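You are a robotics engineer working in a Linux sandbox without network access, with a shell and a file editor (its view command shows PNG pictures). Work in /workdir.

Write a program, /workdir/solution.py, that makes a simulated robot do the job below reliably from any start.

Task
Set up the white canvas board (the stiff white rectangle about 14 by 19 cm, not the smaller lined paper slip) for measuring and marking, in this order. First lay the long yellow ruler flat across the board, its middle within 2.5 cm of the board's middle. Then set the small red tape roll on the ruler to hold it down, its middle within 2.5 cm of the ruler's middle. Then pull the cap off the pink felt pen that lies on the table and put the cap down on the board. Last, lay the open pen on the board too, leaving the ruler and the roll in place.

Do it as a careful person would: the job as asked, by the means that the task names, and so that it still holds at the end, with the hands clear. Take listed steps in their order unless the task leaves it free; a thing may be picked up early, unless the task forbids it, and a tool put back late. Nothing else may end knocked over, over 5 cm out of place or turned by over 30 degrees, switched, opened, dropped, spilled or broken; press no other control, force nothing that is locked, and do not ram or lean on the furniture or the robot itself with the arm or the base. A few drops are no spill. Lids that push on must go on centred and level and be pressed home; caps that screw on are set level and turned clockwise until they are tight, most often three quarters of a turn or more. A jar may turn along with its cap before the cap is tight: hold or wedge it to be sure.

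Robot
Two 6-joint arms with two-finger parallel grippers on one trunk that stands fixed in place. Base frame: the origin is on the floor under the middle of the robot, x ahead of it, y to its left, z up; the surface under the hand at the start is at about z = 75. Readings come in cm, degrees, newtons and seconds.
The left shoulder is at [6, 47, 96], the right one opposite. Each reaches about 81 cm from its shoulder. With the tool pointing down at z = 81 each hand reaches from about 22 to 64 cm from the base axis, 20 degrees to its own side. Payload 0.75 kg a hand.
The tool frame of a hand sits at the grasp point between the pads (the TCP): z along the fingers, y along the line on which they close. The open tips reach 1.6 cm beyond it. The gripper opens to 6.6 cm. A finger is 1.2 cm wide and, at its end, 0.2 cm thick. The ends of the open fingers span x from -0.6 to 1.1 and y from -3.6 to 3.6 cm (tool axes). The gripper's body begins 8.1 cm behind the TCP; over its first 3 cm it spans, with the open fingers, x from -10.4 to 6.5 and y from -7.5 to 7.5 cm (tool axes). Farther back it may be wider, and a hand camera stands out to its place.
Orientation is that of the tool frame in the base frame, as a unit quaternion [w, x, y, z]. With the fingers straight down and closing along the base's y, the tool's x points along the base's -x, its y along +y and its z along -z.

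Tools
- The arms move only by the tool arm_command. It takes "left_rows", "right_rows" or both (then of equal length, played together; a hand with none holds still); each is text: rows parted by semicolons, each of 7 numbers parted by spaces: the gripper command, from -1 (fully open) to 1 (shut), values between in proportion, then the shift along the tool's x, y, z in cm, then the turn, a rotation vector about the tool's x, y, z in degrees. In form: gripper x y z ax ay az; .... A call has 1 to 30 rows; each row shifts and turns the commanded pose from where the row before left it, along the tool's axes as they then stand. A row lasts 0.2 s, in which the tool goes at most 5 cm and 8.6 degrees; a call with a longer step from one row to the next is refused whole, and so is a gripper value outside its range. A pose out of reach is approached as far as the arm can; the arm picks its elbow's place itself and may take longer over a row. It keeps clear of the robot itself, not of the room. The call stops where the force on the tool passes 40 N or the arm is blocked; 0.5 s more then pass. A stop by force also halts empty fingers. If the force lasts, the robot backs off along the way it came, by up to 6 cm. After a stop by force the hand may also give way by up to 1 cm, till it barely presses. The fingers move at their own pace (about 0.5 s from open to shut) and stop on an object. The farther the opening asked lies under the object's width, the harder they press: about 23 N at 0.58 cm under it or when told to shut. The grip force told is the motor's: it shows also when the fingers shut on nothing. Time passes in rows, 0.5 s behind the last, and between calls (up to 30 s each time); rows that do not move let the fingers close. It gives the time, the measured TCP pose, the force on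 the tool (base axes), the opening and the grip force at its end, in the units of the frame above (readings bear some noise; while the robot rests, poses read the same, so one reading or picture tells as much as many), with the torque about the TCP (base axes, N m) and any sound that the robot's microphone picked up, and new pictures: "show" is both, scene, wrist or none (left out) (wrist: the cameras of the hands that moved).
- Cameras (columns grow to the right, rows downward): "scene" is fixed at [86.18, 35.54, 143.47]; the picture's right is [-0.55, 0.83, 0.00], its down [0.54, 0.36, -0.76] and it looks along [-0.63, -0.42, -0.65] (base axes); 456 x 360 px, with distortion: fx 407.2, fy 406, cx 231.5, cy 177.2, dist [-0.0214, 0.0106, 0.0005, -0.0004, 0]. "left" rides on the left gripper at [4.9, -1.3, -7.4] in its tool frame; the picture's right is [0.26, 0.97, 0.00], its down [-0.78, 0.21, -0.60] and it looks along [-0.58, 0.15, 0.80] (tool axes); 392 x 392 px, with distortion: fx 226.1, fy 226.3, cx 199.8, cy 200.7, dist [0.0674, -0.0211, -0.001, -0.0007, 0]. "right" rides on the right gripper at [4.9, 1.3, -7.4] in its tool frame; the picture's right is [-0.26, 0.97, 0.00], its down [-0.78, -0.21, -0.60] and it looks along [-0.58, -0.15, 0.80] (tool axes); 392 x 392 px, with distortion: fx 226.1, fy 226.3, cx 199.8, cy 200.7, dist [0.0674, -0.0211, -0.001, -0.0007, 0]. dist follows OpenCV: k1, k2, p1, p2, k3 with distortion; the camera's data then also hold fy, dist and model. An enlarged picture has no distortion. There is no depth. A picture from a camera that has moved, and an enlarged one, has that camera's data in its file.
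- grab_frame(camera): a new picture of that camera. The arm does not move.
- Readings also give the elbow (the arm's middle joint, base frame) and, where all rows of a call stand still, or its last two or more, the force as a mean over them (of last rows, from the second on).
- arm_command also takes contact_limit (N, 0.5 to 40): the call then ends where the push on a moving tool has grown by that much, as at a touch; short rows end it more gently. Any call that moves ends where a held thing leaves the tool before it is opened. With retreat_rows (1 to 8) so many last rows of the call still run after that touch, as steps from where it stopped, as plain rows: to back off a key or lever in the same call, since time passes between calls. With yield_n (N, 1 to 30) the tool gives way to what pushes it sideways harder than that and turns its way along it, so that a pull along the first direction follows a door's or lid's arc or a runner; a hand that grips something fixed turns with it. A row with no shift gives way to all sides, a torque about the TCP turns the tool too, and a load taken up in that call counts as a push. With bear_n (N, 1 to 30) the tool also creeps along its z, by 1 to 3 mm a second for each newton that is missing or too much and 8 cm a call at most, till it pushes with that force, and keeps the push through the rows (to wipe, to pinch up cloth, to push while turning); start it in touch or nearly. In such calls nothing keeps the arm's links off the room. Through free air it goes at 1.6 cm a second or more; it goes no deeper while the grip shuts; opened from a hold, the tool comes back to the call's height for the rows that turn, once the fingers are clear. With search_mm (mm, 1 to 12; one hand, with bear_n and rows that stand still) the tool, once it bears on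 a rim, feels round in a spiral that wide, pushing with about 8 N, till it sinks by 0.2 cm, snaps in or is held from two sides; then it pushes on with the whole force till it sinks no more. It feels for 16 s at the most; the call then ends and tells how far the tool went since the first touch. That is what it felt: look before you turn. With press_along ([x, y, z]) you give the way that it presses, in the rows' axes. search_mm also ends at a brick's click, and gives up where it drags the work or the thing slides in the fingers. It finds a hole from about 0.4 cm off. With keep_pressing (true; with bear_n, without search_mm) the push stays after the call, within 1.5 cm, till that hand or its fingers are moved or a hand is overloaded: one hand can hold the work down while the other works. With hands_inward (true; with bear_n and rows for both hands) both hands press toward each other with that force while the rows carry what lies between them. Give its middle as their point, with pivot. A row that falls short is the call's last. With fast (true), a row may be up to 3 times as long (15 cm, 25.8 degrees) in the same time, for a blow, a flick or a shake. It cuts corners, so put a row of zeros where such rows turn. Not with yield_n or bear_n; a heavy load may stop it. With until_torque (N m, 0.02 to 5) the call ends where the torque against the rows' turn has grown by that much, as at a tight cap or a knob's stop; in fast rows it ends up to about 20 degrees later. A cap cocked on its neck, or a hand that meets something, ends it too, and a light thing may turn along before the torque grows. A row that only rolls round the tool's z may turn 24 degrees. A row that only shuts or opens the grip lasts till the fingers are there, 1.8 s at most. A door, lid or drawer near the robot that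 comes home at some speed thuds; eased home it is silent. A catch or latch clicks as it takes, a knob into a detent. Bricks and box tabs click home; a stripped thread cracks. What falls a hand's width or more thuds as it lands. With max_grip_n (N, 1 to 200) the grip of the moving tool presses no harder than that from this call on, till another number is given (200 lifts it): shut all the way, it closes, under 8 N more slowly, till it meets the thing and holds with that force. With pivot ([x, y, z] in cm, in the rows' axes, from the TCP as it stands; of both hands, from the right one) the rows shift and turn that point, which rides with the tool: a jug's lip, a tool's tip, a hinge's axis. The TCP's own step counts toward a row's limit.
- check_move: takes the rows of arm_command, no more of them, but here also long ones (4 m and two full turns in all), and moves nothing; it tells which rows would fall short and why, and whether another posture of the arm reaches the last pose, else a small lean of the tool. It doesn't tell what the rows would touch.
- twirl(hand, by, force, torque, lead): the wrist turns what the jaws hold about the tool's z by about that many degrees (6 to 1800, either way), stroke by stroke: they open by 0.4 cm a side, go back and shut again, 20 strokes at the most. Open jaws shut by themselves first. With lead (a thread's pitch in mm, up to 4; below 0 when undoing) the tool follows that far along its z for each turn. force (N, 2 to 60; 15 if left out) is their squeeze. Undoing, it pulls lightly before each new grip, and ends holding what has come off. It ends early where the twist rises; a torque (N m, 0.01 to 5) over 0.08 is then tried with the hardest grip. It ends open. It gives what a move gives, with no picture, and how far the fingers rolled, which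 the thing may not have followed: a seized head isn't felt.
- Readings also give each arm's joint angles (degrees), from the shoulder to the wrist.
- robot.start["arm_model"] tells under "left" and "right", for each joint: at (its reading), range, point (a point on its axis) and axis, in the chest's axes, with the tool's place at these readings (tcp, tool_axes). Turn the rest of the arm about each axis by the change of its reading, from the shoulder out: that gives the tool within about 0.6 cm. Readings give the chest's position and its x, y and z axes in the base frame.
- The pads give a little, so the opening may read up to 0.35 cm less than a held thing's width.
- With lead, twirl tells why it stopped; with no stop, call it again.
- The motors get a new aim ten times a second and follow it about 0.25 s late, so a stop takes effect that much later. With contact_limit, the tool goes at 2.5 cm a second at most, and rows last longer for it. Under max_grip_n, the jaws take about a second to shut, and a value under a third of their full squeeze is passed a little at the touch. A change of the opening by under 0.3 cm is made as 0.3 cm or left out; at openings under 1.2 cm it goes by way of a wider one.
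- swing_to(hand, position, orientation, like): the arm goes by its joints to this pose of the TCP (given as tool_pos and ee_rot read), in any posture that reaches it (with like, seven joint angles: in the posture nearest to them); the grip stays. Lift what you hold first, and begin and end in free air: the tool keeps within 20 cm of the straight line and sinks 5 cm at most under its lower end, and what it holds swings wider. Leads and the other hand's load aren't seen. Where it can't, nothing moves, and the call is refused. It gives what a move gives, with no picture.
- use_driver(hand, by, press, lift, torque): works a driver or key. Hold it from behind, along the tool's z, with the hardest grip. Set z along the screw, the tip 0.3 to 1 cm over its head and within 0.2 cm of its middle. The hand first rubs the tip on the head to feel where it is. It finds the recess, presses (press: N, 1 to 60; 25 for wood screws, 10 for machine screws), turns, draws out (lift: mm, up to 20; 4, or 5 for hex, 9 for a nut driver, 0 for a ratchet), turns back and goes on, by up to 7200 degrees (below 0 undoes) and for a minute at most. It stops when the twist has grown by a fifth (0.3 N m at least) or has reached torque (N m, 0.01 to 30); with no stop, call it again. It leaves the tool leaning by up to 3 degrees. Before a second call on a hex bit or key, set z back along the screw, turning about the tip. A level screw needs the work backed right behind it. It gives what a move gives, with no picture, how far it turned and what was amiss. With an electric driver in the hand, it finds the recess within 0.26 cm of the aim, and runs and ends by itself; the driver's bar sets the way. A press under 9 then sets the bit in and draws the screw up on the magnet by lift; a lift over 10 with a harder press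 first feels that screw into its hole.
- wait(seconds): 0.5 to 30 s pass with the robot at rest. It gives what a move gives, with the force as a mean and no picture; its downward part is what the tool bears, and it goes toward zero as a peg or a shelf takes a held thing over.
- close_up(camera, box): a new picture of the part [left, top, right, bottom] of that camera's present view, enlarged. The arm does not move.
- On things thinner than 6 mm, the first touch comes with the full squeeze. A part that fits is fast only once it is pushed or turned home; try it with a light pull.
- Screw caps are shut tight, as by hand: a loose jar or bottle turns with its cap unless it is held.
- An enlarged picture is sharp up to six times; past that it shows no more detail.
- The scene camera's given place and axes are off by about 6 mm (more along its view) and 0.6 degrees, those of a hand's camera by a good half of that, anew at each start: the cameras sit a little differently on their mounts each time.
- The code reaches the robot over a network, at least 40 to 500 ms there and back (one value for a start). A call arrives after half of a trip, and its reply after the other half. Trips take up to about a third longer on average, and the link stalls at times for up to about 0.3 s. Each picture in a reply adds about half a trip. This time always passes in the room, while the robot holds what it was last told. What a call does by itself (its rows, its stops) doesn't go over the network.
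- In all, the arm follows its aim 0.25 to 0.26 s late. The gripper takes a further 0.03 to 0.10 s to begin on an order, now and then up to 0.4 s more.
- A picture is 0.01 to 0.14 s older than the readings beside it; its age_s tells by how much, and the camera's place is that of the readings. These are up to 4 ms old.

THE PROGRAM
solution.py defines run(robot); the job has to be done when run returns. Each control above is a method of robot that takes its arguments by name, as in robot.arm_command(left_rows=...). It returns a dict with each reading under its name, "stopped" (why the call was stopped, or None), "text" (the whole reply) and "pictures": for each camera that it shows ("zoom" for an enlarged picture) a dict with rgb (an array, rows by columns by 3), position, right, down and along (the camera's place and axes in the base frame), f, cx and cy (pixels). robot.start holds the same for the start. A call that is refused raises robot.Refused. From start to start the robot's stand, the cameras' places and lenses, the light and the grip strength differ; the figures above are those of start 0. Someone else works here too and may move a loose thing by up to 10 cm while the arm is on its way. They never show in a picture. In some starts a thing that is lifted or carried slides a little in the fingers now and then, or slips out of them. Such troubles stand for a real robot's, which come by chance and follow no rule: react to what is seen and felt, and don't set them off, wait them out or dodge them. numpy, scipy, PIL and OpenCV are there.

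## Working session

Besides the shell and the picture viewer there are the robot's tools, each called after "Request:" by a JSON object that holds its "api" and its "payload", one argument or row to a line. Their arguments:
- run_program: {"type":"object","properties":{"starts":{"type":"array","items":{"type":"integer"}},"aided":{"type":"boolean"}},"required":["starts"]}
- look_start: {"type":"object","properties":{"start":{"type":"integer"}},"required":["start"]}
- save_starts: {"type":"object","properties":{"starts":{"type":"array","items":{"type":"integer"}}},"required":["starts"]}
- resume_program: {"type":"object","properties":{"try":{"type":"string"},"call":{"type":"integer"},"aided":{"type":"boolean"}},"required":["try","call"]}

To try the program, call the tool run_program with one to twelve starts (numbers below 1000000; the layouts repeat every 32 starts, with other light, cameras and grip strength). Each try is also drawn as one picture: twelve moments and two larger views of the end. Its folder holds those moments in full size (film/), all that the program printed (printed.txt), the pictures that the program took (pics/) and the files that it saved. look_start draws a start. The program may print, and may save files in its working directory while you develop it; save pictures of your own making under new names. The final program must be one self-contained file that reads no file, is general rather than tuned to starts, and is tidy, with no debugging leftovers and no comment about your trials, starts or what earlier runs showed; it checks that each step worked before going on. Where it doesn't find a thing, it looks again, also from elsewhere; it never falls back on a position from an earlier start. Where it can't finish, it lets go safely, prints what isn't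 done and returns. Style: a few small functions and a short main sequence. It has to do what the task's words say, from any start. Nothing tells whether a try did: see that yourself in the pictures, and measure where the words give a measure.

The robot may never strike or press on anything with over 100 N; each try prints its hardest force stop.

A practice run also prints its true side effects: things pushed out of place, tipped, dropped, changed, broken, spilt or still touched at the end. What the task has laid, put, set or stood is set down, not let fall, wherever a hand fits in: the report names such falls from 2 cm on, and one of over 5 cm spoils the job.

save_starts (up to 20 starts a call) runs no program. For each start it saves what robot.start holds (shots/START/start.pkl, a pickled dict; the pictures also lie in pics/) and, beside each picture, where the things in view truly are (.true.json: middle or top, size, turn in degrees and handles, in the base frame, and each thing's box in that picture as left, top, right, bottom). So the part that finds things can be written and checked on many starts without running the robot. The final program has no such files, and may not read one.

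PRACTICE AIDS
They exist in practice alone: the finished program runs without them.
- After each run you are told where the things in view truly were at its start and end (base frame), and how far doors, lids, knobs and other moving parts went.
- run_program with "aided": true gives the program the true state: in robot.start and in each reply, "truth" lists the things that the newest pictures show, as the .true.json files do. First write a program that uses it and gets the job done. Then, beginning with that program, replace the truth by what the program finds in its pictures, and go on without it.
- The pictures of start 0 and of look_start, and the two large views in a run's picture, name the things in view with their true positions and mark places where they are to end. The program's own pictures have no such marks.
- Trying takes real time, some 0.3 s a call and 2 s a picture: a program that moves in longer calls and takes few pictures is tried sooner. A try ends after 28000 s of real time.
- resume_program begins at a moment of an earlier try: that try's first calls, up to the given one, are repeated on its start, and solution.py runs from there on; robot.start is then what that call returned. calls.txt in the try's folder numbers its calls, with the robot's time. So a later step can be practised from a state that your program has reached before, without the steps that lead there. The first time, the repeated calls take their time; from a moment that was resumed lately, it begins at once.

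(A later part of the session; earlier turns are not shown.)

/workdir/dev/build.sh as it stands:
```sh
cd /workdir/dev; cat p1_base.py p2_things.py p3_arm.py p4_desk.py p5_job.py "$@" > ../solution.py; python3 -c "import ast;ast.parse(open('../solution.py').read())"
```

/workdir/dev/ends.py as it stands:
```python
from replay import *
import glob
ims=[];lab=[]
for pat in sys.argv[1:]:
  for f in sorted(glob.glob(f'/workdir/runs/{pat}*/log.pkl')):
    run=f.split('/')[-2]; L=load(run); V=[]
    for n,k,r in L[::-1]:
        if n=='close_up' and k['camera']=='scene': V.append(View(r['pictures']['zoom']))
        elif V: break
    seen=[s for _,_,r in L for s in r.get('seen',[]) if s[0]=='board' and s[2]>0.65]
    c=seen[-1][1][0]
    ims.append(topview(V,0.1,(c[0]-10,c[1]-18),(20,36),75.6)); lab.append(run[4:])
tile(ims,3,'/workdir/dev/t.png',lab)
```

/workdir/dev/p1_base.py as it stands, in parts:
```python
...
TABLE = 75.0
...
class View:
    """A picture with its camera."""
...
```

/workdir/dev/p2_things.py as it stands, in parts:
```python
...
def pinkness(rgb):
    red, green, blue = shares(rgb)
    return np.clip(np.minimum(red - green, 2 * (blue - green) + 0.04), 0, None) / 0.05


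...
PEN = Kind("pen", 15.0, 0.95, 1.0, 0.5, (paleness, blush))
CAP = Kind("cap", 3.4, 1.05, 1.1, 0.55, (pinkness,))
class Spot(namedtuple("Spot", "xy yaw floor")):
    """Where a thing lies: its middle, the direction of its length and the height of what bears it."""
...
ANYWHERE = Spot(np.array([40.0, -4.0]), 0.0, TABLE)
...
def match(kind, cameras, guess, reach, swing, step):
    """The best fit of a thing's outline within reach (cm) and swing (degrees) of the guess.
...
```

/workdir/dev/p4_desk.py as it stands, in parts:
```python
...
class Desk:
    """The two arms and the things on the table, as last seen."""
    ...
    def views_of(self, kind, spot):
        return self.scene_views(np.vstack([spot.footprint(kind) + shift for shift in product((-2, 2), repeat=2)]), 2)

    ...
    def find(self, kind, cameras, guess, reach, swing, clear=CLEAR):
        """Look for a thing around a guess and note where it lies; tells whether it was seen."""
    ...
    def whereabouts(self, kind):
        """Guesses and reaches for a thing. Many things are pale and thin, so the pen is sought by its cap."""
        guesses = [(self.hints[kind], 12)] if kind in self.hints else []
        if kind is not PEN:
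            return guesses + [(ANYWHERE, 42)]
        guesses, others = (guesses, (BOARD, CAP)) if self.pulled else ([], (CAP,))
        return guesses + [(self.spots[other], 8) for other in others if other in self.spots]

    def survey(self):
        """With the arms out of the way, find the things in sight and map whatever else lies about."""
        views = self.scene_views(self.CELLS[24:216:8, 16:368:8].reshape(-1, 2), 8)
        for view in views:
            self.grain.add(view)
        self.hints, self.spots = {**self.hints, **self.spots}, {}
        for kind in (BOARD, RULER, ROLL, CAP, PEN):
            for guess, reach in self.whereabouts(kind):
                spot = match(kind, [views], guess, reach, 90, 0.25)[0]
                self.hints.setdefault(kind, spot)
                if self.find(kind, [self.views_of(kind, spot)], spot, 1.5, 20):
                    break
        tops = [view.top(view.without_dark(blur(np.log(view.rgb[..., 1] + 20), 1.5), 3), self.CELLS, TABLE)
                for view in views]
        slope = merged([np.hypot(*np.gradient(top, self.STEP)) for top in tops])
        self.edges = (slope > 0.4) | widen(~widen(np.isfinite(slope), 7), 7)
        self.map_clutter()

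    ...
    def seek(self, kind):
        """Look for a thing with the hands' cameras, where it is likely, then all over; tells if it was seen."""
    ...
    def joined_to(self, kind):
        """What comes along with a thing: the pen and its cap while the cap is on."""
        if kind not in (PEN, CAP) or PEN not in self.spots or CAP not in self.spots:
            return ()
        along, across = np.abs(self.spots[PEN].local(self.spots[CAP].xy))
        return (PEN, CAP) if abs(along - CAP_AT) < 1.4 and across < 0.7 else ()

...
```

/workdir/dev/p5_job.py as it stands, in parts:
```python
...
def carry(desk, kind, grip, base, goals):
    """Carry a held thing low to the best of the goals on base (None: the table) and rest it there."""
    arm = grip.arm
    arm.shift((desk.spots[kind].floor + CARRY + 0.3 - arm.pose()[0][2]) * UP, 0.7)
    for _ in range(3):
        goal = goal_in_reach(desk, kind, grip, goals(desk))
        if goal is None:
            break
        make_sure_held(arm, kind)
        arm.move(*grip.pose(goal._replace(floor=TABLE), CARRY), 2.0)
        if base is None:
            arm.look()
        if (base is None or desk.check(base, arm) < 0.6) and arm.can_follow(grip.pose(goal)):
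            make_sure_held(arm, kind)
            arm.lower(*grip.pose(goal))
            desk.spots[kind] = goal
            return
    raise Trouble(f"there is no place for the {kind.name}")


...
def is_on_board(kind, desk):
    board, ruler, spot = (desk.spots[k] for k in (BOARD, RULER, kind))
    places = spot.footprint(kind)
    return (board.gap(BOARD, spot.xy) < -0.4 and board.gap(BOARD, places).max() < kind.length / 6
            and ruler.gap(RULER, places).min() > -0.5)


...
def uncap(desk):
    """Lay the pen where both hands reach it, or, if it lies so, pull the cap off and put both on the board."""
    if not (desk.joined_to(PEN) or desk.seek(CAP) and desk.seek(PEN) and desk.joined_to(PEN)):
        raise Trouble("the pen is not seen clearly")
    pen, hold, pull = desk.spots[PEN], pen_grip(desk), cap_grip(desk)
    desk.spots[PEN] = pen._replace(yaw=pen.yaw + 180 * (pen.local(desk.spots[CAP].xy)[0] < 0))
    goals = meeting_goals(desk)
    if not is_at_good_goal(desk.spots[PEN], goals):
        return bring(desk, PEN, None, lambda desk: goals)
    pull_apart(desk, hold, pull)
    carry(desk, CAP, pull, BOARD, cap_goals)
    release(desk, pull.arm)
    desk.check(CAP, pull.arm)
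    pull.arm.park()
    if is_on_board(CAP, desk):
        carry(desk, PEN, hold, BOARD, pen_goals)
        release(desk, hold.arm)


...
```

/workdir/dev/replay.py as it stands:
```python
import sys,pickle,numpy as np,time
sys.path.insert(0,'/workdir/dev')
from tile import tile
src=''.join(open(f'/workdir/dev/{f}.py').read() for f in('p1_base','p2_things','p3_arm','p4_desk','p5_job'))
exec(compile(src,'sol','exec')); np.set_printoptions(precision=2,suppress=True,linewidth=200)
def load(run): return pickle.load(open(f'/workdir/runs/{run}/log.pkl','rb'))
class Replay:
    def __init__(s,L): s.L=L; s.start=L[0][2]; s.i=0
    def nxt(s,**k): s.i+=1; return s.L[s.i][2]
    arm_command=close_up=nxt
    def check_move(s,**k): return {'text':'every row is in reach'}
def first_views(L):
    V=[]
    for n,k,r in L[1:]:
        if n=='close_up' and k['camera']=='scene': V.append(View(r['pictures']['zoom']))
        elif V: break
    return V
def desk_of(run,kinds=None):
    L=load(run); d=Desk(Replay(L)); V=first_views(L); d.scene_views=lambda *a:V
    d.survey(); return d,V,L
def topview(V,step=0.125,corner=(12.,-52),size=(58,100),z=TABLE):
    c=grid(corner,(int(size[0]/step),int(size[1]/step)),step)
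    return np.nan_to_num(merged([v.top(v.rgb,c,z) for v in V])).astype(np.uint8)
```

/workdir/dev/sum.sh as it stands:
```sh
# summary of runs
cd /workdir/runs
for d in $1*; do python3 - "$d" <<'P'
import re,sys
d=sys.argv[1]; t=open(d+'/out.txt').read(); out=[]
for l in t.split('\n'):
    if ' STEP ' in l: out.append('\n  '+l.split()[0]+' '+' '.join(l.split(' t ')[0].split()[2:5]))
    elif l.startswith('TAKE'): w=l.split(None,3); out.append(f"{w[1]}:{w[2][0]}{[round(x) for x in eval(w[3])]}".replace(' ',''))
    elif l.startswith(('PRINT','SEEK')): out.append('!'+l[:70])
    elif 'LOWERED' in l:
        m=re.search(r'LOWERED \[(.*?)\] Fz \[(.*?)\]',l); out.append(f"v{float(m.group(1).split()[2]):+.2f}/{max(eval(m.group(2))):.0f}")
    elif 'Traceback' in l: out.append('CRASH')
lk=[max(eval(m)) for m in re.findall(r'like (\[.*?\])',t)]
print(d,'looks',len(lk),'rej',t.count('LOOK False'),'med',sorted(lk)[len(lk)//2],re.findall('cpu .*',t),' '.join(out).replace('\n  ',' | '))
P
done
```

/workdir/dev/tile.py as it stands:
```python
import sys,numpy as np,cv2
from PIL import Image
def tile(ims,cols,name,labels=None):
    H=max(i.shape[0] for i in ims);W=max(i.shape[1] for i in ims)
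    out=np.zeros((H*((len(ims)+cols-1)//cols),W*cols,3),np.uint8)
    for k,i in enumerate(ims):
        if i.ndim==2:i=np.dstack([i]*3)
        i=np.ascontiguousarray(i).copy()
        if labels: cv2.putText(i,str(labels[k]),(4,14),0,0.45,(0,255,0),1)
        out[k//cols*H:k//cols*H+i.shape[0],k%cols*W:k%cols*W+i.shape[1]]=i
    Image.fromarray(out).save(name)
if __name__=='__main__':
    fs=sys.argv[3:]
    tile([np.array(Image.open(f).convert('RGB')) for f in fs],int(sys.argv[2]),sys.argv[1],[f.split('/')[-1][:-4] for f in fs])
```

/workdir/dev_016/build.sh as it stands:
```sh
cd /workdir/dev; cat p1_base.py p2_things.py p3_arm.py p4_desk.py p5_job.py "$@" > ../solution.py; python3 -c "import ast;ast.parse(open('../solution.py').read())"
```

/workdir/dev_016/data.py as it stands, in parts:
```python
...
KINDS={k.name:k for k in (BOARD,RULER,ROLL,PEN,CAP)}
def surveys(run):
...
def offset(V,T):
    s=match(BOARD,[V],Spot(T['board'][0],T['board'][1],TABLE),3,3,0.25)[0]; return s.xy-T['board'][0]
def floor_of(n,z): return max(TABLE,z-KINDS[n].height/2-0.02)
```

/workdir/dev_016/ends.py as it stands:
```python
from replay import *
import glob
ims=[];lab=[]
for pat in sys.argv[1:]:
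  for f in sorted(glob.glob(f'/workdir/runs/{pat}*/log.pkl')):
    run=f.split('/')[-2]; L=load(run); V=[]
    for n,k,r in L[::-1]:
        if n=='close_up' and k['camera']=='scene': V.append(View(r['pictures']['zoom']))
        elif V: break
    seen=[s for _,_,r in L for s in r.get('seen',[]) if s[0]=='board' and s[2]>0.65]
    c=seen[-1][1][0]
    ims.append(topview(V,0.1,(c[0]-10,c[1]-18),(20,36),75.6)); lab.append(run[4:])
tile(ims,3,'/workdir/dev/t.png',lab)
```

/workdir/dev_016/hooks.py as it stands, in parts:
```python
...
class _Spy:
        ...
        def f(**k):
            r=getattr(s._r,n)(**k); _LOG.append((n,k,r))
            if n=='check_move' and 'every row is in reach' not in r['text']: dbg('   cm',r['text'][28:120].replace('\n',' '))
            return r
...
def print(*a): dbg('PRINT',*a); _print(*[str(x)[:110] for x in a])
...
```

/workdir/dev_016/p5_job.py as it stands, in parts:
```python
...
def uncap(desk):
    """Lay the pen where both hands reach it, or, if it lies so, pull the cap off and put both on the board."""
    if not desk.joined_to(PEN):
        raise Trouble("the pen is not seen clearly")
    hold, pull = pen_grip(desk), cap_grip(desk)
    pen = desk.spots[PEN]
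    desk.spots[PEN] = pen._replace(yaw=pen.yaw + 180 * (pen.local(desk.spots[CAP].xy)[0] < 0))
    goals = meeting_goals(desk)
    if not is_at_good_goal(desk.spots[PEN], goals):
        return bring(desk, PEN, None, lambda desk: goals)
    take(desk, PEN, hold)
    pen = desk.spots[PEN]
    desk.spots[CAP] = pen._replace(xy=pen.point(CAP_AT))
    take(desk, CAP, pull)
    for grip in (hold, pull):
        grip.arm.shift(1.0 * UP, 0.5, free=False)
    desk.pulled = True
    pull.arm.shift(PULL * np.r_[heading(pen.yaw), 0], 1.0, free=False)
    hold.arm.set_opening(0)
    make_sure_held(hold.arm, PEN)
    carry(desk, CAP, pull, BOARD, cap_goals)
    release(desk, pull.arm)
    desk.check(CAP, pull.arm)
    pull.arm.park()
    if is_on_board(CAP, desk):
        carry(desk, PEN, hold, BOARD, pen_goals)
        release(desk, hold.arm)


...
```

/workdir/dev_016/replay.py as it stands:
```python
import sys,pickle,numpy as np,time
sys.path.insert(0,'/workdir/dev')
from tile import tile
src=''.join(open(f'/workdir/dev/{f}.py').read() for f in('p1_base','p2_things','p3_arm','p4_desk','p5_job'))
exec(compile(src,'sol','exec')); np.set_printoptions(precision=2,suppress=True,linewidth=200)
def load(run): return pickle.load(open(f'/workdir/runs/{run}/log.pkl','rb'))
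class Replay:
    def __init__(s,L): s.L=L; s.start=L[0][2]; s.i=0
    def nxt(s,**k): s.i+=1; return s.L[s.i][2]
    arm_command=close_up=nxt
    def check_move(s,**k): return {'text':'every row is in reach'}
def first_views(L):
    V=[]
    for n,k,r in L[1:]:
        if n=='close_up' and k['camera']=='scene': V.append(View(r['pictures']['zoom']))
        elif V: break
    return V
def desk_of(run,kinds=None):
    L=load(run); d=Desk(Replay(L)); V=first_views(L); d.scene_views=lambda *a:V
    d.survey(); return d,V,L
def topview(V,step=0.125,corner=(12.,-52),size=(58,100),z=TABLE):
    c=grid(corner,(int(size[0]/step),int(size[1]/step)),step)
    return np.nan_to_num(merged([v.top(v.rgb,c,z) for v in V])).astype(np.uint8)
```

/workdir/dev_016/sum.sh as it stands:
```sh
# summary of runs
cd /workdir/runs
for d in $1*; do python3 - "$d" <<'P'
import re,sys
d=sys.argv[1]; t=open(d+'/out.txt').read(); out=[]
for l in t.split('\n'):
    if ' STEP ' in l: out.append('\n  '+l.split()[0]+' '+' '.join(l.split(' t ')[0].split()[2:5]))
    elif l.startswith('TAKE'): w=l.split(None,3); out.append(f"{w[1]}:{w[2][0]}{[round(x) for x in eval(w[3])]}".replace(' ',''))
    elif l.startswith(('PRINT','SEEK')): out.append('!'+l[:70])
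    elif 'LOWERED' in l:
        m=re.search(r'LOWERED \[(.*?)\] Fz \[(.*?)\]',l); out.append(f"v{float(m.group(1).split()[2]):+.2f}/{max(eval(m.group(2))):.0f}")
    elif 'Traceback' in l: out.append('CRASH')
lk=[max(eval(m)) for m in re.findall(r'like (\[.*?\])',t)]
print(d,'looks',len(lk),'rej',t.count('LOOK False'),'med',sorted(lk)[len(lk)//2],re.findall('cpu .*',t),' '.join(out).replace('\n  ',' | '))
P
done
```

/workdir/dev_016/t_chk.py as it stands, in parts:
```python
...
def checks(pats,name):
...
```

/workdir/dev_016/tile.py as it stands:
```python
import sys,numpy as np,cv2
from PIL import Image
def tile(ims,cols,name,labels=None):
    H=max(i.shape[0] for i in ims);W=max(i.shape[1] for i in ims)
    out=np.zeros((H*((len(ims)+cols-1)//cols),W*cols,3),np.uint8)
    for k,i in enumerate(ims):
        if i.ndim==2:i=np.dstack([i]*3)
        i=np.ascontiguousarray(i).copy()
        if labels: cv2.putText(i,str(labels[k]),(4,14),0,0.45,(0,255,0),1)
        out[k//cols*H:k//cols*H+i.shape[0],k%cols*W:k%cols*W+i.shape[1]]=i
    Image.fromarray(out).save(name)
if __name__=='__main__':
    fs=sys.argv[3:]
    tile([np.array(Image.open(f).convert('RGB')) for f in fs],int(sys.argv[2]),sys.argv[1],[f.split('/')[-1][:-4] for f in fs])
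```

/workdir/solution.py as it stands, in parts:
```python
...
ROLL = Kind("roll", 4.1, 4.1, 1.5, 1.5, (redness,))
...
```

```bash
cd /workdir && sh dev/sum.sh 018 | cut -c1-620; python3 dev/ends.py 018
```

```text
018_start200 looks 22 rej 5 med 0.54 ['cpu 61']  | #12 lay the ruler ruler:r[0,270,-20] !PRINT looking again: the ruler has been moved  | #56 lay the ruler ruler:r[0,270,-35] v+0.62/26  | #109 lay the ruler ruler:r[-3,0,0] v+0.17/12 v+0.19/12  | #155 set the roll roll:l[0,300,0] v+0.14/15 v+0.31/12  | #201 pull the cap pen:r[0,0,0] v+0.15/13 v+0.15/12  | #243 pull the cap pen:r[-5,0,35] v+0.05/14 cap:l[0,180,35] v+0.07/12 v-0.65/7 v+0.18/11  | #332 ALL DONE
018_start201 looks 25 rej 1 med 0.61 ['cpu 58']  | #13 lay the ruler ruler:r[6,180,10] v+0.30/18 v+0.54/12  | #60 set the roll roll:l[0,300,0] v+0.27/13 v+0.08/14  | #109 pull the cap pen:r[0,0,0] v+0.14/11 v+0.29/16 !SEEK pen  | #169 pull the cap !SEEK cap !SEEK pen pen:r[-5,0,35] v+0.22/12 cap:l[0,180,35] v+0.28/12 v+0.07/11 v+0.71/14  | #269 ALL DONE
018_start202 looks 23 rej 5 med 0.52 ['cpu 69']  | #14 lay the ruler ruler:r[4,180,10] !PRINT looking again: the ruler is not where it was  | #45 lay the ruler ruler:r[0,90,-20] v-0.02/13  | #101 lay the ruler ruler:r[4,180,10] v+0.04/15 v+0.13/14  | #153 set the roll roll:l[0,300,0] v+0.20/16 v+0.07/12  | #202 pull the cap pen:r[0,0,0] v+0.02/13 v+0.27/12  | #247 pull the cap pen:r[-5,0,35] v+0.16/14 cap:l[0,180,35] v+0.01/13 v-0.14/13 v+0.28/14  | #340 ALL DONE
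018_start203 looks 20 rej 4 med 0.62 ['cpu 54']  | #12 lay the ruler ruler:r[0,90,-20] v+0.09/16  | #65 lay the ruler ruler:r[2,180,10] v+0.06/16 v-0.04/12  | #114 set the roll roll:l[0,280,0] v+0.14/19 v+0.07/14  | #162 pull the cap pen:r[0,0,0] v+0.04/12 v+0.04/12  | #205 pull the cap pen:r[-5,0,35] v+0.11/22 cap:l[0,180,35] v+0.03/13 v+0.36/15 v-0.05/12  | #293 ALL DONE
018_start204 looks 18 rej 1 med 0.65 ['cpu 45']  | #12 lay the ruler ruler:r[6,180,10] v+0.04/14 !PRINT looking again: the right hand stopped in row 5 (right hand): the  | #56 set the roll roll:l[0,340,10] v+0.06/12 v-0.00/12  | #105 pull the cap pen:r[0,0,0] v-0.05/12 v-0.04/15  | #151 pull the cap pen:r[-5,0,35] v+0.00/15 cap:l[0,180,35] v-0.01/12 v-0.36/13 v+0.26/12  | #240 ALL DONE
018_start205 looks 21 rej 1 med 0.65 ['cpu 56']  | #13 lay the ruler ruler:r[-3,0,10] v+0.05/20 !PRINT looking again: the right hand stopped in row 13 (right hand): th  | #52 lay the ruler ruler:r[-3,0,10] v+0.07/14 v-0.04/11  | #102 set the roll roll:l[0,300,0] v-0.07/21 v+0.01/11  | #152 pull the cap pen:r[0,0,0] v+0.15/14 v+0.12/12  | #199 pull the cap pen:r[-5,0,35] v+0.12/12 cap:l[0,180,35] v+0.09/13 v-0.57/14 v-0.34/12  | #294 ALL DONE
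018_start206 looks 24 rej 3 med 0.54 ['cpu 67']  | #12 lay the ruler ruler:r[0,270,-20] !PRINT looking again: the ruler has been moved  | #56 lay the ruler ruler:r[-2,0,0] !PRINT looking again: the right hand can't get down to the ruler this w  | #83 lay the ruler ruler:r[0,270,-20] v-0.12/13  | #136 lay the ruler ruler:r[-2,0,10] v-0.08/17 v-0.35/12  | #186 set the roll roll:l[0,280,0] v-0.13/15 v-0.27/12  | #234 pull the cap pen:r[0,0,0] v+0.00/14 v-0.15/15  | #278 pull the cap pen:r[-5,0,35] v-0.08/16 cap:l[0,180,35] v-0.03/12 v-0.25/14 v-0.13/11  | #367 ALL DONE
018_start207 looks 25 rej 2 med 0.68 ['cpu 58']  | #13 lay the ruler ruler:r[4,180,10] v-0.03/17 v+0.03/12  | #62 set the roll roll:l[0,300,10] v+0.06/14 v-0.14/12  | #112 pull the cap pen:r[0,0,0] v-0.10/12 v-0.06/15 !SEEK pen  | #173 pull the cap !SEEK cap !SEEK pen pen:r[-5,0,35] v-0.00/13 cap:l[0,180,35] v+0.06/13 v-0.32/11 v+0.11/12  | #276 ALL DONE
018_start208 looks 21 rej 1 med 0.58 ['cpu 54']  | #12 lay the ruler ruler:r[3,180,10] !PRINT looking again: the ruler has been moved  | #39 lay the ruler ruler:r[2,180,20] v+0.08/15 v+0.22/12  | #86 set the roll roll:l[0,300,0] v+0.16/14 v+0.10/11  | #132 pull the cap pen:r[0,0,0] v+0.05/13 v+0.06/14  | #175 pull the cap pen:r[-5,0,35] v+0.10/12 cap:l[0,180,35] v+0.04/12 v-0.17/14 v+0.37/13  | #264 ALL DONE
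018_start209 looks 20 rej 5 med 0.58 ['cpu 53']  | #12 lay the ruler ruler:r[0,90,-20] v+0.06/12  | #65 lay the ruler ruler:r[0,180,10] v-0.11/12 v-0.04/13  | #115 set the roll roll:l[0,300,0] v-0.07/17 v-0.11/11  | #164 pull the cap pen:r[0,0,0] v-0.05/12 v-0.12/11  | #208 pull the cap pen:r[-5,0,35] v-0.08/17 cap:l[0,180,35] v-0.01/12 v-0.12/13 v-0.10/13  | #298 ALL DONE
018_start210 looks 18 rej 2 med 0.61 ['cpu 48']  | #13 lay the ruler ruler:r[-3,0,10] v+0.12/16 v+0.16/13  | #61 set the roll roll:l[0,320,0] v-0.11/12 v+0.06/12  | #109 pull the cap pen:r[0,0,0] v+0.02/12 v+0.06/12  | #155 pull the cap pen:r[-5,0,35] v+0.07/12 cap:l[0,180,35] v+0.13/12 v+0.13/12 v-0.26/12  | #247 ALL DONE
018_start211 looks 20 rej 3 med 0.61 ['cpu 56']  | #14 lay the ruler ruler:r[0,90,-20] v-0.13/11  | #71 lay the ruler ruler:r[2,180,10] v-0.14/16 v-0.22/12  | #124 set the roll roll:l[0,300,0] v-0.17/16 v-0.25/13  | #177 pull the cap pen:r[0,0,0] v-0.08/16 v-0.15/14  | #225 pull the cap pen:r[-5,0,35] v-0.07/11 cap:l[0,180,35] v-0.04/11 v-0.45/13 v-0.06/13  | #318 ALL DONE
```

View /workdir/dev/t.png

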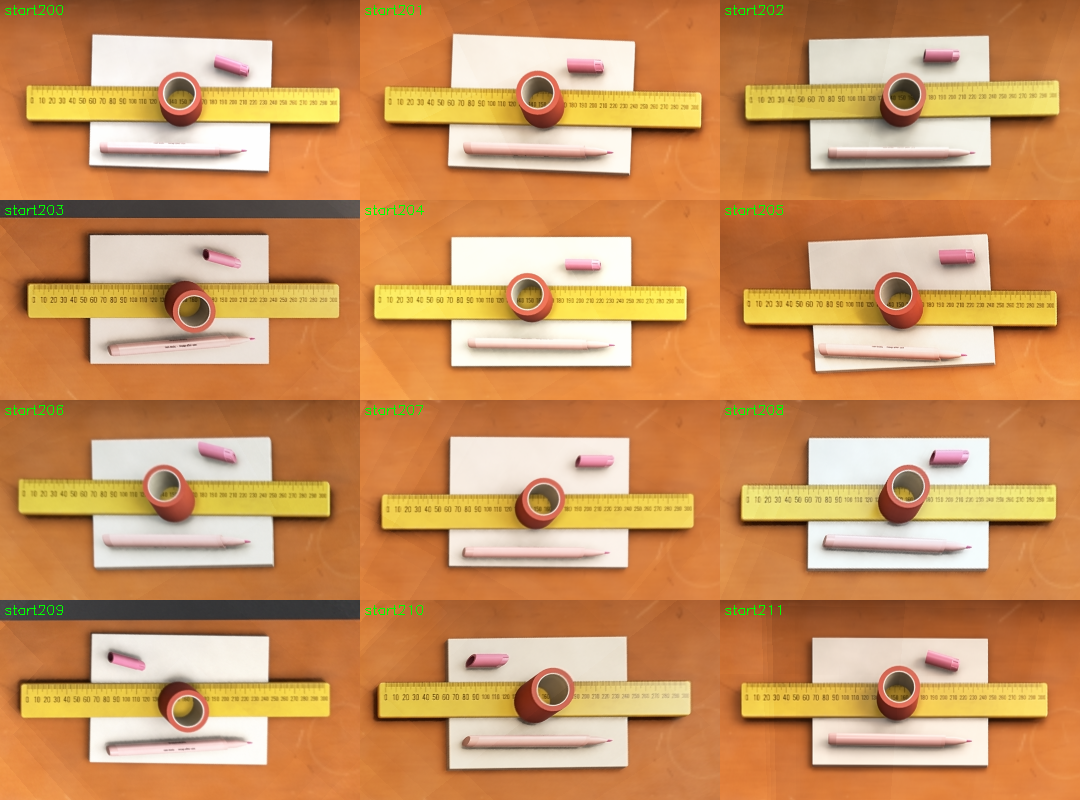

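```bash
cd /workdir && for s in 201 207; do awk '/TAKE pen/{n++} n==1' runs/018_start$s/out.txt | grep "see\|SEEK\|STEP\|LOOK" | tail -16 | cut -c1-330 | sed 's/ruler\[.*felt pen\[/pen[/'; echo; done; awk '/TAKE ruler/{f=1} f' runs/018_start204/out.txt | sed -n 12,24p | cut -c1-200
```

```text
#157   see pen [ 64.69 -17.29] yaw 50.9 floor 75.0 edge 0.51 sight 0.50
#160 r LOOK True like [0.67] chg [-0.73  0.11  0.36] [ 0.2 -0.3  0.3] fing [-0.33 -0.18  0.03]
#161   see pen [ 33.35 -19.27] yaw -64.2 floor 75.0 edge 0.38 sight 0.50
#164 r LOOK True like [0.62] chg [ 0.01 -0.01  0.18] [ 0.1 -0.1  0. ] fing [-0.33 -0.18  0.03]
#165   see pen [ 60.36 -23.08] yaw -12.5 floor 75.0 edge 0.37 sight 0.50
#168 r LOOK True like [0.69] chg [-0.29  0.26  0.14] [-0.1 -0.4  0.1] fing [-0.33 -0.18  0.03]
#169   see pen [ 36.24 -18.21] yaw -90.5 floor 75.0 edge 1.00 sight 1.00
#169 STEP pull the cap off t 281 | pen[37.4, -19.6, 75.5]y-180t90
SEEK cap
#172 r LOOK True like [0.64] chg [-0.04  0.07  0.04] [-0.1 -0.1 -0. ] fing [-0.33 -0.18  0.03]
#173   see cap [ 65.57 -24.32] yaw 8.6 floor 75.0 edge 0.32 sight 1.00
#176 r LOOK True like [0.61] chg [0.06 0.25 0.1 ] [-0.2 -0.2 -0. ] fing [-0.33 -0.18  0.03]
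#177   see cap [ 36.26 -12.42] yaw 89.9 floor 75.0 edge 1.00 sight 1.00
SEEK pen
#180 r LOOK True like [0.59] chg [0.03 0.01 0.16] [0.1 0.2 0.1] fing [-0.33 -0.18  0.03]
#181   see pen [ 36.21 -18.22] yaw 89.8 floor 75.0 edge 1.00 sight 1.00

#161   see pen [ 68.09 -17.68] yaw 85.7 floor 75.0 edge 0.55 sight 0.84
#164 r LOOK True like [0.87] chg [ 0.16  0.2  -0.09] [ 0.2 -0.1  0.1] fing [ 0.63 -0.02  0.3 ]
#165   see pen [ 35.87 -23.21] yaw 88.5 floor 75.0 edge 0.53 sight 0.50
#168 r LOOK True like [0.81] chg [ 0.02  0.   -0.04] [ 0.2 -0.1  0.1] fing [ 0.63 -0.02  0.3 ]
#169   see pen [ 60.07 -22.16] yaw 7.2 floor 75.0 edge 0.47 sight 0.50
#172 r LOOK True like [0.85] chg [ 0.08 -0.05 -0.14] [ 0.  -0.1  0.1] fing [ 0.63 -0.02  0.3 ]
#173   see pen [ 35.85 -19.99] yaw 89.5 floor 75.0 edge 1.00 sight 0.87
#173 STEP pull the cap off t 293 | pen[35.9, -20.4, 75.5]y179t90
SEEK cap
#176 r LOOK True like [0.82] chg [-0.05 -0.1  -0.04] [ 0.2 -0.1  0.1] fing [ 0.63 -0.02  0.3 ]
#177   see cap [ 52.74 -23.58] yaw -17.5 floor 75.0 edge 0.00 sight 0.50
#180 r LOOK True like [0.77] chg [-0.06 -0.06 -0.06] [ 0.1 -0.1  0.1] fing [ 0.63 -0.03  0.3 ]
#181   see cap [ 35.81 -14.3 ] yaw 88.9 floor 75.0 edge 1.00 sight 1.00
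SEEK pen
#184 r LOOK True like [0.78] chg [ 0.03  0.04 -0.01] [ 0. -0. -0.] fing [ 0.63 -0.03  0.3 ]
#185   see pen [ 35.78 -20.08] yaw 89.3 floor 75.0 edge 1.00 sight 1.00

#31 r LOWERED [0.13 0.11 0.04] Fz [6.4, 4.0, 13.7, -2.5]
#32 r open 0.0 w 3.31 grip 25.9 F [-3. -1.  1.] at [ 36.35 -31.04  75.15] ruler[34.2, -25.0, 75.2]y90t0
#33 r move [ 36.4 -31.   78.8] err [ 0.09 -0.05 -0.01] [-0.2 -0.2  0.1] F [  0.   1. -11.] w 3.31 ruler[34.2, -25.0, 78.8]y90t0
#35 r move [42.1 -0.8 78.6] err [ 0.23 -0.4  -0.38] [-1.  -0.6 -0.2] F [-15. -18.   2.] w 3.27 ruler[40.3, 4.8, 77.8]y89t5
#36 r LOOK False like [0.15, 0.19] chg [0. 0. 0.] [0. 0. 0.] fing [ 0.09 -0.23  0.64]
#37   see board [42.01  5.92] yaw -90.0 floor 75.0 edge 0.87 sight 1.37
#39 r move [42.1 -0.8 76.3] err [ 0.06 -0.13 -0.13] [-0.6 -0.1 -0.3] F [-4. -6. -1.] w 0.0 ruler[40.2, 5.0, 75.5]y90t0
PRINT looking again: the right hand stopped in row 5 (right hand): the held thing left the tool; the commanded pose is now the measured one
#40 r open 1.6 w 1.6 grip 0.1 F [ 5.  6. -0.] at [42.12 -0.9  76.16] ruler[40.2, 5.0, 75.5]y90t0
#41 r move [42.1 -0.9 77.7] err [-0.19 -0.19 -0.61] [-0.7  0.7  0.3] F [-0.  1. -9.] w 1.6 
#42 r move [41.9 -1.1 83.1] err [-0.04 -0.21 -0.63] [-0.5  0.3 -0.1] F [-1. -2. -9.] w 1.6 
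#43 r move [41.9 -1.3 87. ] err [0.01 0.04 0.03] [-0.1 -0.1  0.1] F [-2. -3. -8.] w 1.6 
#45 r move [ 33.  -46.1 114. ] err [-0.29 -0.27 -0.  ] [ 1.5 -0.3  0.3] F [ 2.  1. -8.] w 1.6 
```

```bash
cd /workdir && for s in 201 207; do awk '/TAKE pen/{n++} n==1' runs/018_start$s/out.txt | grep "see\|SEEK" | head -11 | tail -9| cut -c1-130; echo; done; cat > dev/x5.py <<'P'
from replay import *
ims=[];lab=[]
for run,lo,hi in (('018_start201',140,156),('018_start207',143,160)):
    L=load(run); idx=[i for i in range(lo,hi) if L[i][0]=='close_up' and L[i][1]['camera']=='scene']
    V=[View(L[i][2]['pictures']['zoom']) for i in idx]
    print(run,idx)
    ims.append(topview(V[:8],0.1,(22.,-36),(46,40))); lab.append(run)
tile(ims,2,'t.png',lab)
P
cd dev; python3 x5.py
```

```text
#149   see board [39.16  7.29] yaw 89.1 floor 75.0 edge 0.92 sight 1.00
#150   see ruler [39.7   7.57] yaw 269.1 floor 75.4 edge 0.89 sight 1.00
#151   see roll [39.58  7.64] yaw 0.0 floor 75.7 edge 1.00 sight 1.00
#152   see cap [ 67.75 -22.55] yaw 72.8 floor 75.0 edge 0.81 sight 1.00
#153   see pen [ 68.87 -26.3 ] yaw 110.6 floor 75.0 edge 0.50 sight 0.66
SEEK pen
#157   see pen [ 64.69 -17.29] yaw 50.9 floor 75.0 edge 0.51 sight 0.50
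#161   see pen [ 33.35 -19.27] yaw -64.2 floor 75.0 edge 0.38 sight 0.50
#165   see pen [ 60.36 -23.08] yaw -12.5 floor 75.0 edge 0.37 sight 0.50

#153   see board [39.62  5.92] yaw -89.9 floor 75.0 edge 0.93 sight 1.00
#154   see ruler [40.56  5.78] yaw -90.2 floor 75.4 edge 0.98 sight 1.00
#155   see roll [40.09  5.48] yaw 0.0 floor 75.7 edge 1.00 sight 1.00
#156   see cap [ 68.96 -25.29] yaw -28.5 floor 75.0 edge 0.78 sight 0.50
#157   see pen [ 65.99 -28.92] yaw -109.6 floor 75.0 edge 0.58 sight 0.50
SEEK pen
#161   see pen [ 68.09 -17.68] yaw 85.7 floor 75.0 edge 0.55 sight 0.84
#165   see pen [ 35.87 -23.21] yaw 88.5 floor 75.0 edge 0.53 sight 0.50
#169   see pen [ 60.07 -22.16] yaw 7.2 floor 75.0 edge 0.47 sight 0.50

018_start201 [143, 144, 145, 146, 147, 148, 149, 150, 151, 152, 153]
018_start207 [147, 148, 149, 150, 151, 152, 153, 154, 155, 156, 157]
```

View /workdir/dev/t.png

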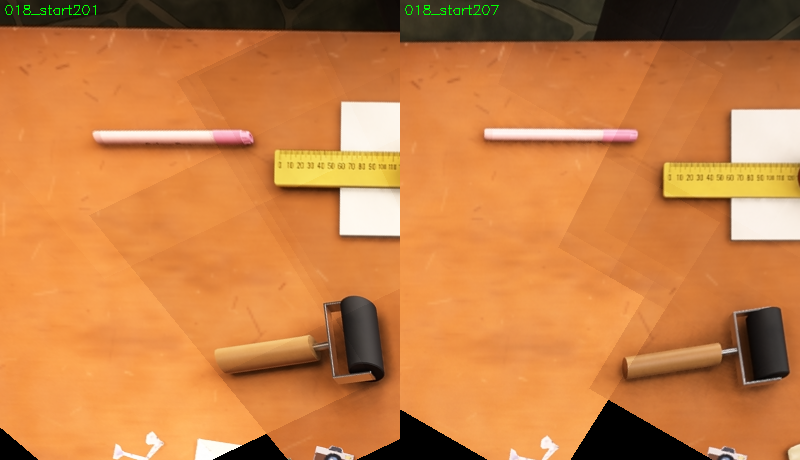

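```bash
cd /workdir/dev && cat data.py | head -40; cat > t_cap.py <<'P'
from t_det import *
def job2(run):
    S=surveys(run); off=offset(*S[0][1:]); out=[]
    for i,V,T in (S[0],S[-1]):
        if 'cap' not in T: continue
        g=Spot(T['cap'][0]+off,T['cap'][1],floor_of('cap',T['cap'][2]))
        row=[]
        for kind in KS:
            H=[]
            for v in V: h=copy.copy(v); h.__class__=Hide; h.spot=g; h.kind=kind; H.append(h)
            t=match(kind,[V],g._replace(floor=TABLE),3,20,0.25); f=match(kind,[H],ANYWHERE,42,90,0.25)
            row.append((t[1],f[1]))
        out.append((run,i,row))
    return out
KS=[CAP._replace(colours=(lambda rgb,s=s:pinkness(rgb)/s,)) for s in (1,2,3)]
if __name__=='__main__':
    runs=[f.split('/')[-2] for p in sys.argv[1:] for f in sorted(glob.glob(f'/workdir/runs/{p}*/log.pkl'))]
    R=sum(Pool(2).map(job2,runs,1),[]); A=np.array([r[2] for r in R]); print(len(R))
    for k in range(3): print('true',np.sort(A[:,k,0])[:8],'false',np.sort(A[:,k,1])[::-1][:8],'margin',np.sort(A[:,k,0]-A[:,k,1])[:6])
    print([R[i][:2] for i in np.argsort(A[:,1,0])[:4]])
P
time python3 t_cap.py 015 016 018
```

```text
# surveys with truth, from aided logs -> cache
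from replay import *
import glob,os
NAMES={'canvas board':'board','ruler':'ruler','paper tape roll':'roll','felt pen':'pen','felt pen cap':'cap'}
KINDS={k.name:k for k in (BOARD,RULER,ROLL,PEN,CAP)}
def surveys(run):
    L=load(run); T={}; out=[]; V=[]; 
    def upd(r):
        got=set()
        for t in r.get('truth',[]):
            if t['name'] in NAMES and t['centre'][2]<81:
                n=NAMES[t['name']]; yaw=t['yaw']-(90 if n in('pen','cap') else 0); got.add(n)
                T[n]=(np.array(t['centre'][:2]),yaw,t['centre'][2])
        return got
    for i,(n,k,r) in enumerate(L+[('end',{},{})]):
        if n=='close_up' and k['camera']=='scene': V.append(View(r['pictures']['zoom']))
        else:
            if len(V)>=4: out.append((i-1,V,dict(T)))
            V=[]
        upd(r)
    return out
def offset(V,T):
    s=match(BOARD,[V],Spot(T['board'][0],T['board'][1],TABLE),3,3,0.25)[0]; return s.xy-T['board'][0]
def floor_of(n,z): return max(TABLE,z-KINDS[n].height/2-0.02)
52
true [0.89 0.89 0.9  0.95 0.95 0.98 0.98 0.98] false [0.92 0.88 0.87 0.85 0.84 0.83 0.78 0.78] margin [0.08 0.12 0.13 0.15 0.16 0.17]
true [0.69 0.81 0.81 0.88 0.9  0.91 0.91 0.92] false [0.86 0.78 0.78 0.67 0.63 0.54 0.53 0.53] margin [0.11 0.22 0.22 0.3  0.33 0.37]
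true [0.48 0.69 0.69 0.71 0.74 0.78 0.81 0.81] false [0.79 0.7  0.69 0.54 0.52 0.43 0.38 0.38] margin [0.09 0.22 0.26 0.31 0.42 0.46]
[('018_start205', 13), ('018_start204', 12), ('018_start200', 12), ('018_start201', 13)]
real	0m55.159s
user	1m43.239s
sys	0m2.612s
```

```bash
cd /workdir/dev && python3 - <<'P'
def sub(f,a,b):
    t=open(f).read(); assert t.count(a)==1,(f,a,t.count(a)); open(f,'w').write(t.replace(a,b))
sub('p2_things.py','2 * (blue - green) + 0.04), 0, None) / 0.05','2 * (blue - green) + 0.04), 0, None) / 0.075')
sub('p4_desk.py','''    def survey(self):
''','''    def candidates(self, kind, views):
        """The spots where a thing may lie in these views, the clearest first."""
        fits = []
        for guess, reach in self.whereabouts(kind):
            fits.append(match(kind, [views], guess, reach, 90, 0.25))
            if fits[-1][1] > 0.95:
                break
        return [spot for spot, _, _ in sorted(fits, key=lambda fit: -fit[1])]

    def survey(self):
''')
sub('p4_desk.py','''            for guess, reach in self.whereabouts(kind):
                spot = match(kind, [views], guess, reach, 90, 0.25)[0]
                self.hints.setdefault(kind, spot)
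                if self.find(kind, [self.views_of(kind, spot)], spot, 1.5, 20):
                    break
''','''            for spot in self.candidates(kind, views):
                self.hints.setdefault(kind, spot)
                if self.find(kind, [self.views_of(kind, spot)], spot, 1.5, 20):
                    break
        if not (self.pulled or self.joined_to(PEN)):  # until they are parted, each has to bear the other out
            self.spots = {kind: spot for kind, spot in self.spots.items() if kind not in (CAP, PEN)}
''')
sub('p5_job.py','''    if not (desk.joined_to(PEN) or desk.seek(CAP) and desk.seek(PEN) and desk.joined_to(PEN)):
''','''    if not desk.joined_to(PEN):
''')
sub('p5_job.py','''            desk.spots[kind] = goal
            return
''','''            desk.spots.update(dict.fromkeys((kind, *desk.joined_to(kind)), goal))
            return
''')
P
sh build.sh hooks.py; cat > t_chk3.py <<'P'
from t_chk import *
r=[]
for run,i,v,S,spot,e,ok in checks(['015','016','017','018'],'cap'):
    r.append([e]+[match(CAP,c,spot,1.2,10,0.08)[1] for c in([[v],S],[[v]],[S])])
r=np.array(r); print(len(r)); print(np.sort(r,0)[:6].T)
P
python3 t_chk3.py; grep -n "joined_to" p*.py
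```

```text
107
[[0.78 0.84 0.86 0.89 0.93 0.93]
 [0.87 0.87 0.9  0.91 0.91 0.93]
 [0.92 0.93 0.96 0.96 0.97 0.97]
 [0.   0.   0.   0.72 0.72 0.86]]
p4_desk.py:87:        if not (self.pulled or self.joined_to(PEN)):  # until they are parted, each has to bear the other out
p4_desk.py:139:    def joined_to(self, kind):
p5_job.py:43:    cost += crowding(desk.room(hand[:, :2], spot.floor, kind, *desk.joined_to(kind), rise=hand[:, 2] - spot.floor), 1.2)
p5_job.py:91:    rooms = (desk.room(spot.footprint(kind), spot.floor, kind, *desk.joined_to(kind)) for spot in spots)
p5_job.py:220:            desk.spots.update(dict.fromkeys((kind, *desk.joined_to(kind)), goal))
p5_job.py:338:    if not desk.joined_to(PEN):
p5_job.py:360:    Step("pull the cap off", (CAP, PEN), lambda desk: desk.pulled and not desk.joined_to(PEN), uncap),
```

```bash
cd /workdir/dev && python3 - <<'P'
def sub(f,a,b):
    t=open(f).read(); assert t.count(a)==1,(f,a,t.count(a)); open(f,'w').write(t.replace(a,b))
sub('p5_job.py','''            desk.spots.update(dict.fromkeys((kind, *desk.joined_to(kind)), goal))
''','''            desk.spots[kind] = goal
''')
P
sh build.sh hooks.py; cat > t_sv.py <<'P'
# replay every logged survey through Desk.survey, compare with truth
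from data import *
from multiprocessing import Pool
cv2.setNumThreads(1)
def job(run):
    S=surveys(run); off=offset(*S[0][1:]); L=load(run); d=Desk(Replay(L)); bad=[]; t0=time.time()
    for i,V,T in S:
        d.scene_views=lambda *a:V
        d.pulled=np.linalg.norm(T['cap'][0]-T['pen'][0])>7 or T['pen'][2]>75.8
        d.survey()
        for n,k in KINDS.items():
            if n=='cap' and d.pulled: 
                if CAP not in d.spots or not is_on_board(CAP,d): bad.append((i,'cap?'))
                continue
            if n=='cap': T['cap']=(d.spots[PEN].xy-off if d.joined_to(PEN) else np.zeros(2),)
            if k not in d.spots: bad.append((i,n,'lost'))
            elif np.linalg.norm(d.spots[k].xy-off-T[n][0])>(7 if n=='cap' else 1.5): bad.append((i,n,d.spots[k].xy.round(1).tolist(),T[n][0].tolist()))
    return f'{run} {len(S)} {time.time()-t0:.0f}s {bad}'
if __name__=='__main__':
    runs=[f.split('/')[-2] for p in sys.argv[1:] for f in sorted(glob.glob(f'/workdir/runs/{p}*/log.pkl'))]
    for s in Pool(2).map(job,runs,1): print(s[:260])
P
time python3 t_sv.py 018 017
```

```text
Still running in the background as job /tmp/bash_jobs.1000/f2de77098065 (pid 5813).
```

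```bash
cat /tmp/bash_jobs.1000/f2de77098065/stdout /tmp/bash_jobs.1000/f2de77098065/stderr
```

```text
018_start200 7 108s []
018_start201 5 87s []
018_start202 7 106s []
018_start203 6 90s []
018_start204 5 80s []
018_start205 6 94s []
018_start206 8 105s []
018_start207 5 69s []
018_start208 6 87s []
018_start209 6 85s []
018_start210 5 81s []
018_start211 6 99s []
017_start115 6 93s []
017_start117 7 99s []
017_start122 6 87s []
017_start127 13 195s [(59, 'ruler', 'lost'), (103, 'ruler', 'lost'), (146, 'ruler', 'lost'), (189, 'ruler', 'lost'), (232, 'ruler', 'lost'), (275, 'ruler', 'lost'), (318, 'ruler', 'lost')]
017_start134 6 89s []
017_start29 6 86s []

real	14m49.200s
user	25m55.397s
sys	2m14.909s
```

```bash
cd /workdir && sh dev/build.sh && wc solution.py && python3 - <<'P'
import ast,re
src=open('solution.py').read(); t=ast.parse(src)
names=[n.name for n in ast.walk(t) if isinstance(n,(ast.FunctionDef,ast.ClassDef))]
names+=[x.id for n in t.body if isinstance(n,ast.Assign) for tg in n.targets for x in ast.walk(tg) if isinstance(x,ast.Name)]
names+=[a.asname or a.name for n in t.body if isinstance(n,(ast.Import,ast.ImportFrom)) for a in n.names]
print('unused',[n for n in names if len(re.findall(r'\b'+n+r'\b',src))<2])
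attrs=set(re.findall(r'self\.(\w+)',src)); print('attrs once',[a for a in attrs if len(re.findall(r'\b'+a+r'\b',src))<2])
print('longest',sorted([(n.end_lineno-n.lineno+1,n.name) for n in ast.walk(t) if isinstance(n,ast.FunctionDef)])[::-1][:8], max(map(len,src.split('\n'))))
P
ls runs/018_start200 runs/018_start200/film; ls runs/018_start200/pics | tail -5; cat dev/ends.py; sed -n '/^class Desk/,/^# ---.*choosing/p' solution.py | sed -n 42,125p
```

```text
 1144  6976 55287 solution.py
unused ['run']
attrs once []
longest [(26, 'look'), (25, 'search'), (21, 'match'), (20, 'polish'), (18, 'survey'), (18, 'finger_offset'), (18, 'carry'), (17, 'uncap')] 120
runs/018_start200:
calls.txt
film
film.png
log.pkl
out.txt
pics
printed.txt
solution.py

runs/018_start200/film:
00_0s.png
01_23s.png
02_49s.png
03_76s.png
04_107s.png
05_141s.png
06_167s.png
07_218s.png
08_274s.png
09_338s.png
10_421s.png
11_498s.png
372_zoom.png
373_zoom.json
373_zoom.png
374_zoom.json
374_zoom.png
from replay import *
import glob
ims=[];lab=[]
for pat in sys.argv[1:]:
  for f in sorted(glob.glob(f'/workdir/runs/{pat}*/log.pkl')):
    run=f.split('/')[-2]; L=load(run); V=[]
    for n,k,r in L[::-1]:
        if n=='close_up' and k['camera']=='scene': V.append(View(r['pictures']['zoom']))
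        elif V: break
    seen=[s for _,_,r in L for s in r.get('seen',[]) if s[0]=='board' and s[2]>0.65]
    c=seen[-1][1][0]
    ims.append(topview(V,0.1,(c[0]-10,c[1]-18),(20,36),75.6)); lab.append(run[4:])
tile(ims,3,'/workdir/dev/t.png',lab)
    def find(self, kind, cameras, guess, reach, swing, clear=CLEAR):
        """Look for a thing around a guess and note where it lies; tells whether it was seen."""
        cameras = [views for views in cameras if views]
        if not cameras:
            return False
        spot = match(kind, cameras, guess, reach, swing, 0.25)[0]
        spot = spot._replace(floor=self.support(spot.xy, kind))
        spot, clarity, sight = match(kind, cameras, spot, 1.2, min(swing, 60 / kind.length), 0.08)
        if clarity < clear or sight < IN_SIGHT:
            return False
        self.spots[kind] = spot
        return True

    def whereabouts(self, kind):
        """Guesses and reaches for a thing. Many things are pale and thin, so the pen is sought by its cap."""
        guesses = [(self.hints[kind], 12)] if kind in self.hints else []
        if kind is not PEN:
            return guesses + [(ANYWHERE, 42)]
        guesses, others = (guesses, (BOARD, CAP)) if self.pulled else ([], (CAP,))
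        return guesses + [(self.spots[other], 8) for other in others if other in self.spots]

    def candidates(self, kind, views):
        """The spots where a thing may lie in these views, the clearest first."""
        fits = []
        for guess, reach in self.whereabouts(kind):
            fits.append(match(kind, [views], guess, reach, 90, 0.25))
            if fits[-1][1] > 0.95:
                break
        return [spot for spot, _, _ in sorted(fits, key=lambda fit: -fit[1])]

    def survey(self):
        """With the arms out of the way, find the things in sight and map whatever else lies about."""
        views = self.scene_views(self.CELLS[24:216:8, 16:368:8].reshape(-1, 2), 8)
        for view in views:
            self.grain.add(view)
        self.hints, self.spots = {**self.hints, **self.spots}, {}
        for kind in (BOARD, RULER, ROLL, CAP, PEN):
            for spot in self.candidates(kind, views):
                self.hints.setdefault(kind, spot)
                if self.find(kind, [self.views_of(kind, spot)], spot, 1.5, 20):
                    break
        if not (self.pulled or self.joined_to(PEN)):  # until they are parted, each has to bear the other out
            self.spots = {kind: spot for kind, spot in self.spots.items() if kind not in (CAP, PEN)}
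        tops = [view.top(view.without_dark(blur(np.log(view.rgb[..., 1] + 20), 1.5), 3), self.CELLS, TABLE)
                for view in views]
        slope = merged([np.hypot(*np.gradient(top, self.STEP)) for top in tops])
        self.edges = (slope > 0.4) | widen(~widen(np.isfinite(slope), 7), 7)
        self.map_clutter()

    def map_clutter(self):
        """Note the distance from each cell to the nearest edge that is no part of the known things."""
        for kind, spot in self.spots.items():
            self.edges &= spot.gap(kind, self.CELLS) > 0.9 + kind.height
        self.clutter = self.STEP * cv2.distanceTransform((~self.edges).astype(np.uint8), cv2.DIST_L2, 3)

    def look_from_above(self, xy):
        """A hand camera's view of this place, or None if no hand gets there."""
        arm = self.left if xy[1] > 0 else self.right
        poses = [(np.r_[xy - [0.3 * lean, 0], TABLE + 22], attitude(0, lean)) for lean in (-30, -15, 0, 15, 30)]
        for pose in sorted(poses, key=lambda pose: arm.strain(*pose) + 2 * (1 + pose[1][2, 2])):
            if arm.strain(*pose) < np.inf and arm.can_follow(pose):
                arm.move(*pose)
                view = arm.look()
                arm.park()
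                return view
        return None

    def seek(self, kind):
        """Look for a thing with the hands' cameras, where it is likely, then all over; tells if it was seen."""
        places = [guess.xy for guess, _ in self.whereabouts(kind)]
        for xy in places + [np.array([x, y]) for y in (-32, -12, 10, 30) for x in (22, 42)]:
            for _ in range(2):                        # a thing seen only in part is looked at again from over it
                view = self.look_from_above(xy)
                if view is None:
                    break
                spot, clarity, _ = match(kind, [[view]], ANYWHERE._replace(xy=xy), 20, 90, 0.25)
                if self.find(kind, [[view]], spot, 1.5, 20):
                    self.map_clutter()
                    return True
                if clarity < CLEAR:
                    break
                xy = spot.xy
        return False
```

```bash
cd /workdir/dev && cat ../runs/018_start200/pics/374_zoom.json | head -c 600; echo; cat > ends2.py <<'P'
# end top views of runs without hooks, from the program's last scene close-ups
from replay import *
import glob,json
from PIL import Image
ims=[];lab=[]
for pat in sys.argv[1:]:
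  for d in sorted(glob.glob(f'/workdir/runs/{pat}*')):
    V=[];last=None
    for f in sorted(glob.glob(d+'/pics/*_zoom.json'),key=lambda f:int(f.split('/')[-1].split('_')[0]))[::-1][:13]:
        j=json.load(open(f)); j['rgb']=np.array(Image.open(f[:-4]+'png').convert('RGB')); v=View(j)
        if V and np.linalg.norm(v.place-V[0].place)>0.1: break
        V.append(v)
    V=V[:8]
    c=match(ROLL,[V],ANYWHERE,20,0,0.25)[0].xy
    ims.append(topview(V,0.1,(c[0]-10,c[1]-18),(20,36),75.6)); lab.append(d.split('/')[-1][4:])
tile(ims,3,'/workdir/dev/t.png',lab)
P
python3 ends2.py 018_start200 && echo ok; cp ../solution.py final_candidate_1.py
```

```text
{"position": [86.0, 13.79, 146.41], "right": [-0.2632, 0.9647, 0.0], "down": [0.643, 0.1754, -0.7455], "along": [-0.7192, -0.1962, -0.6665], "f": 1694.6, "cx": 155.2, "cy": -180.3, "age_s": 0.048}
ok
```

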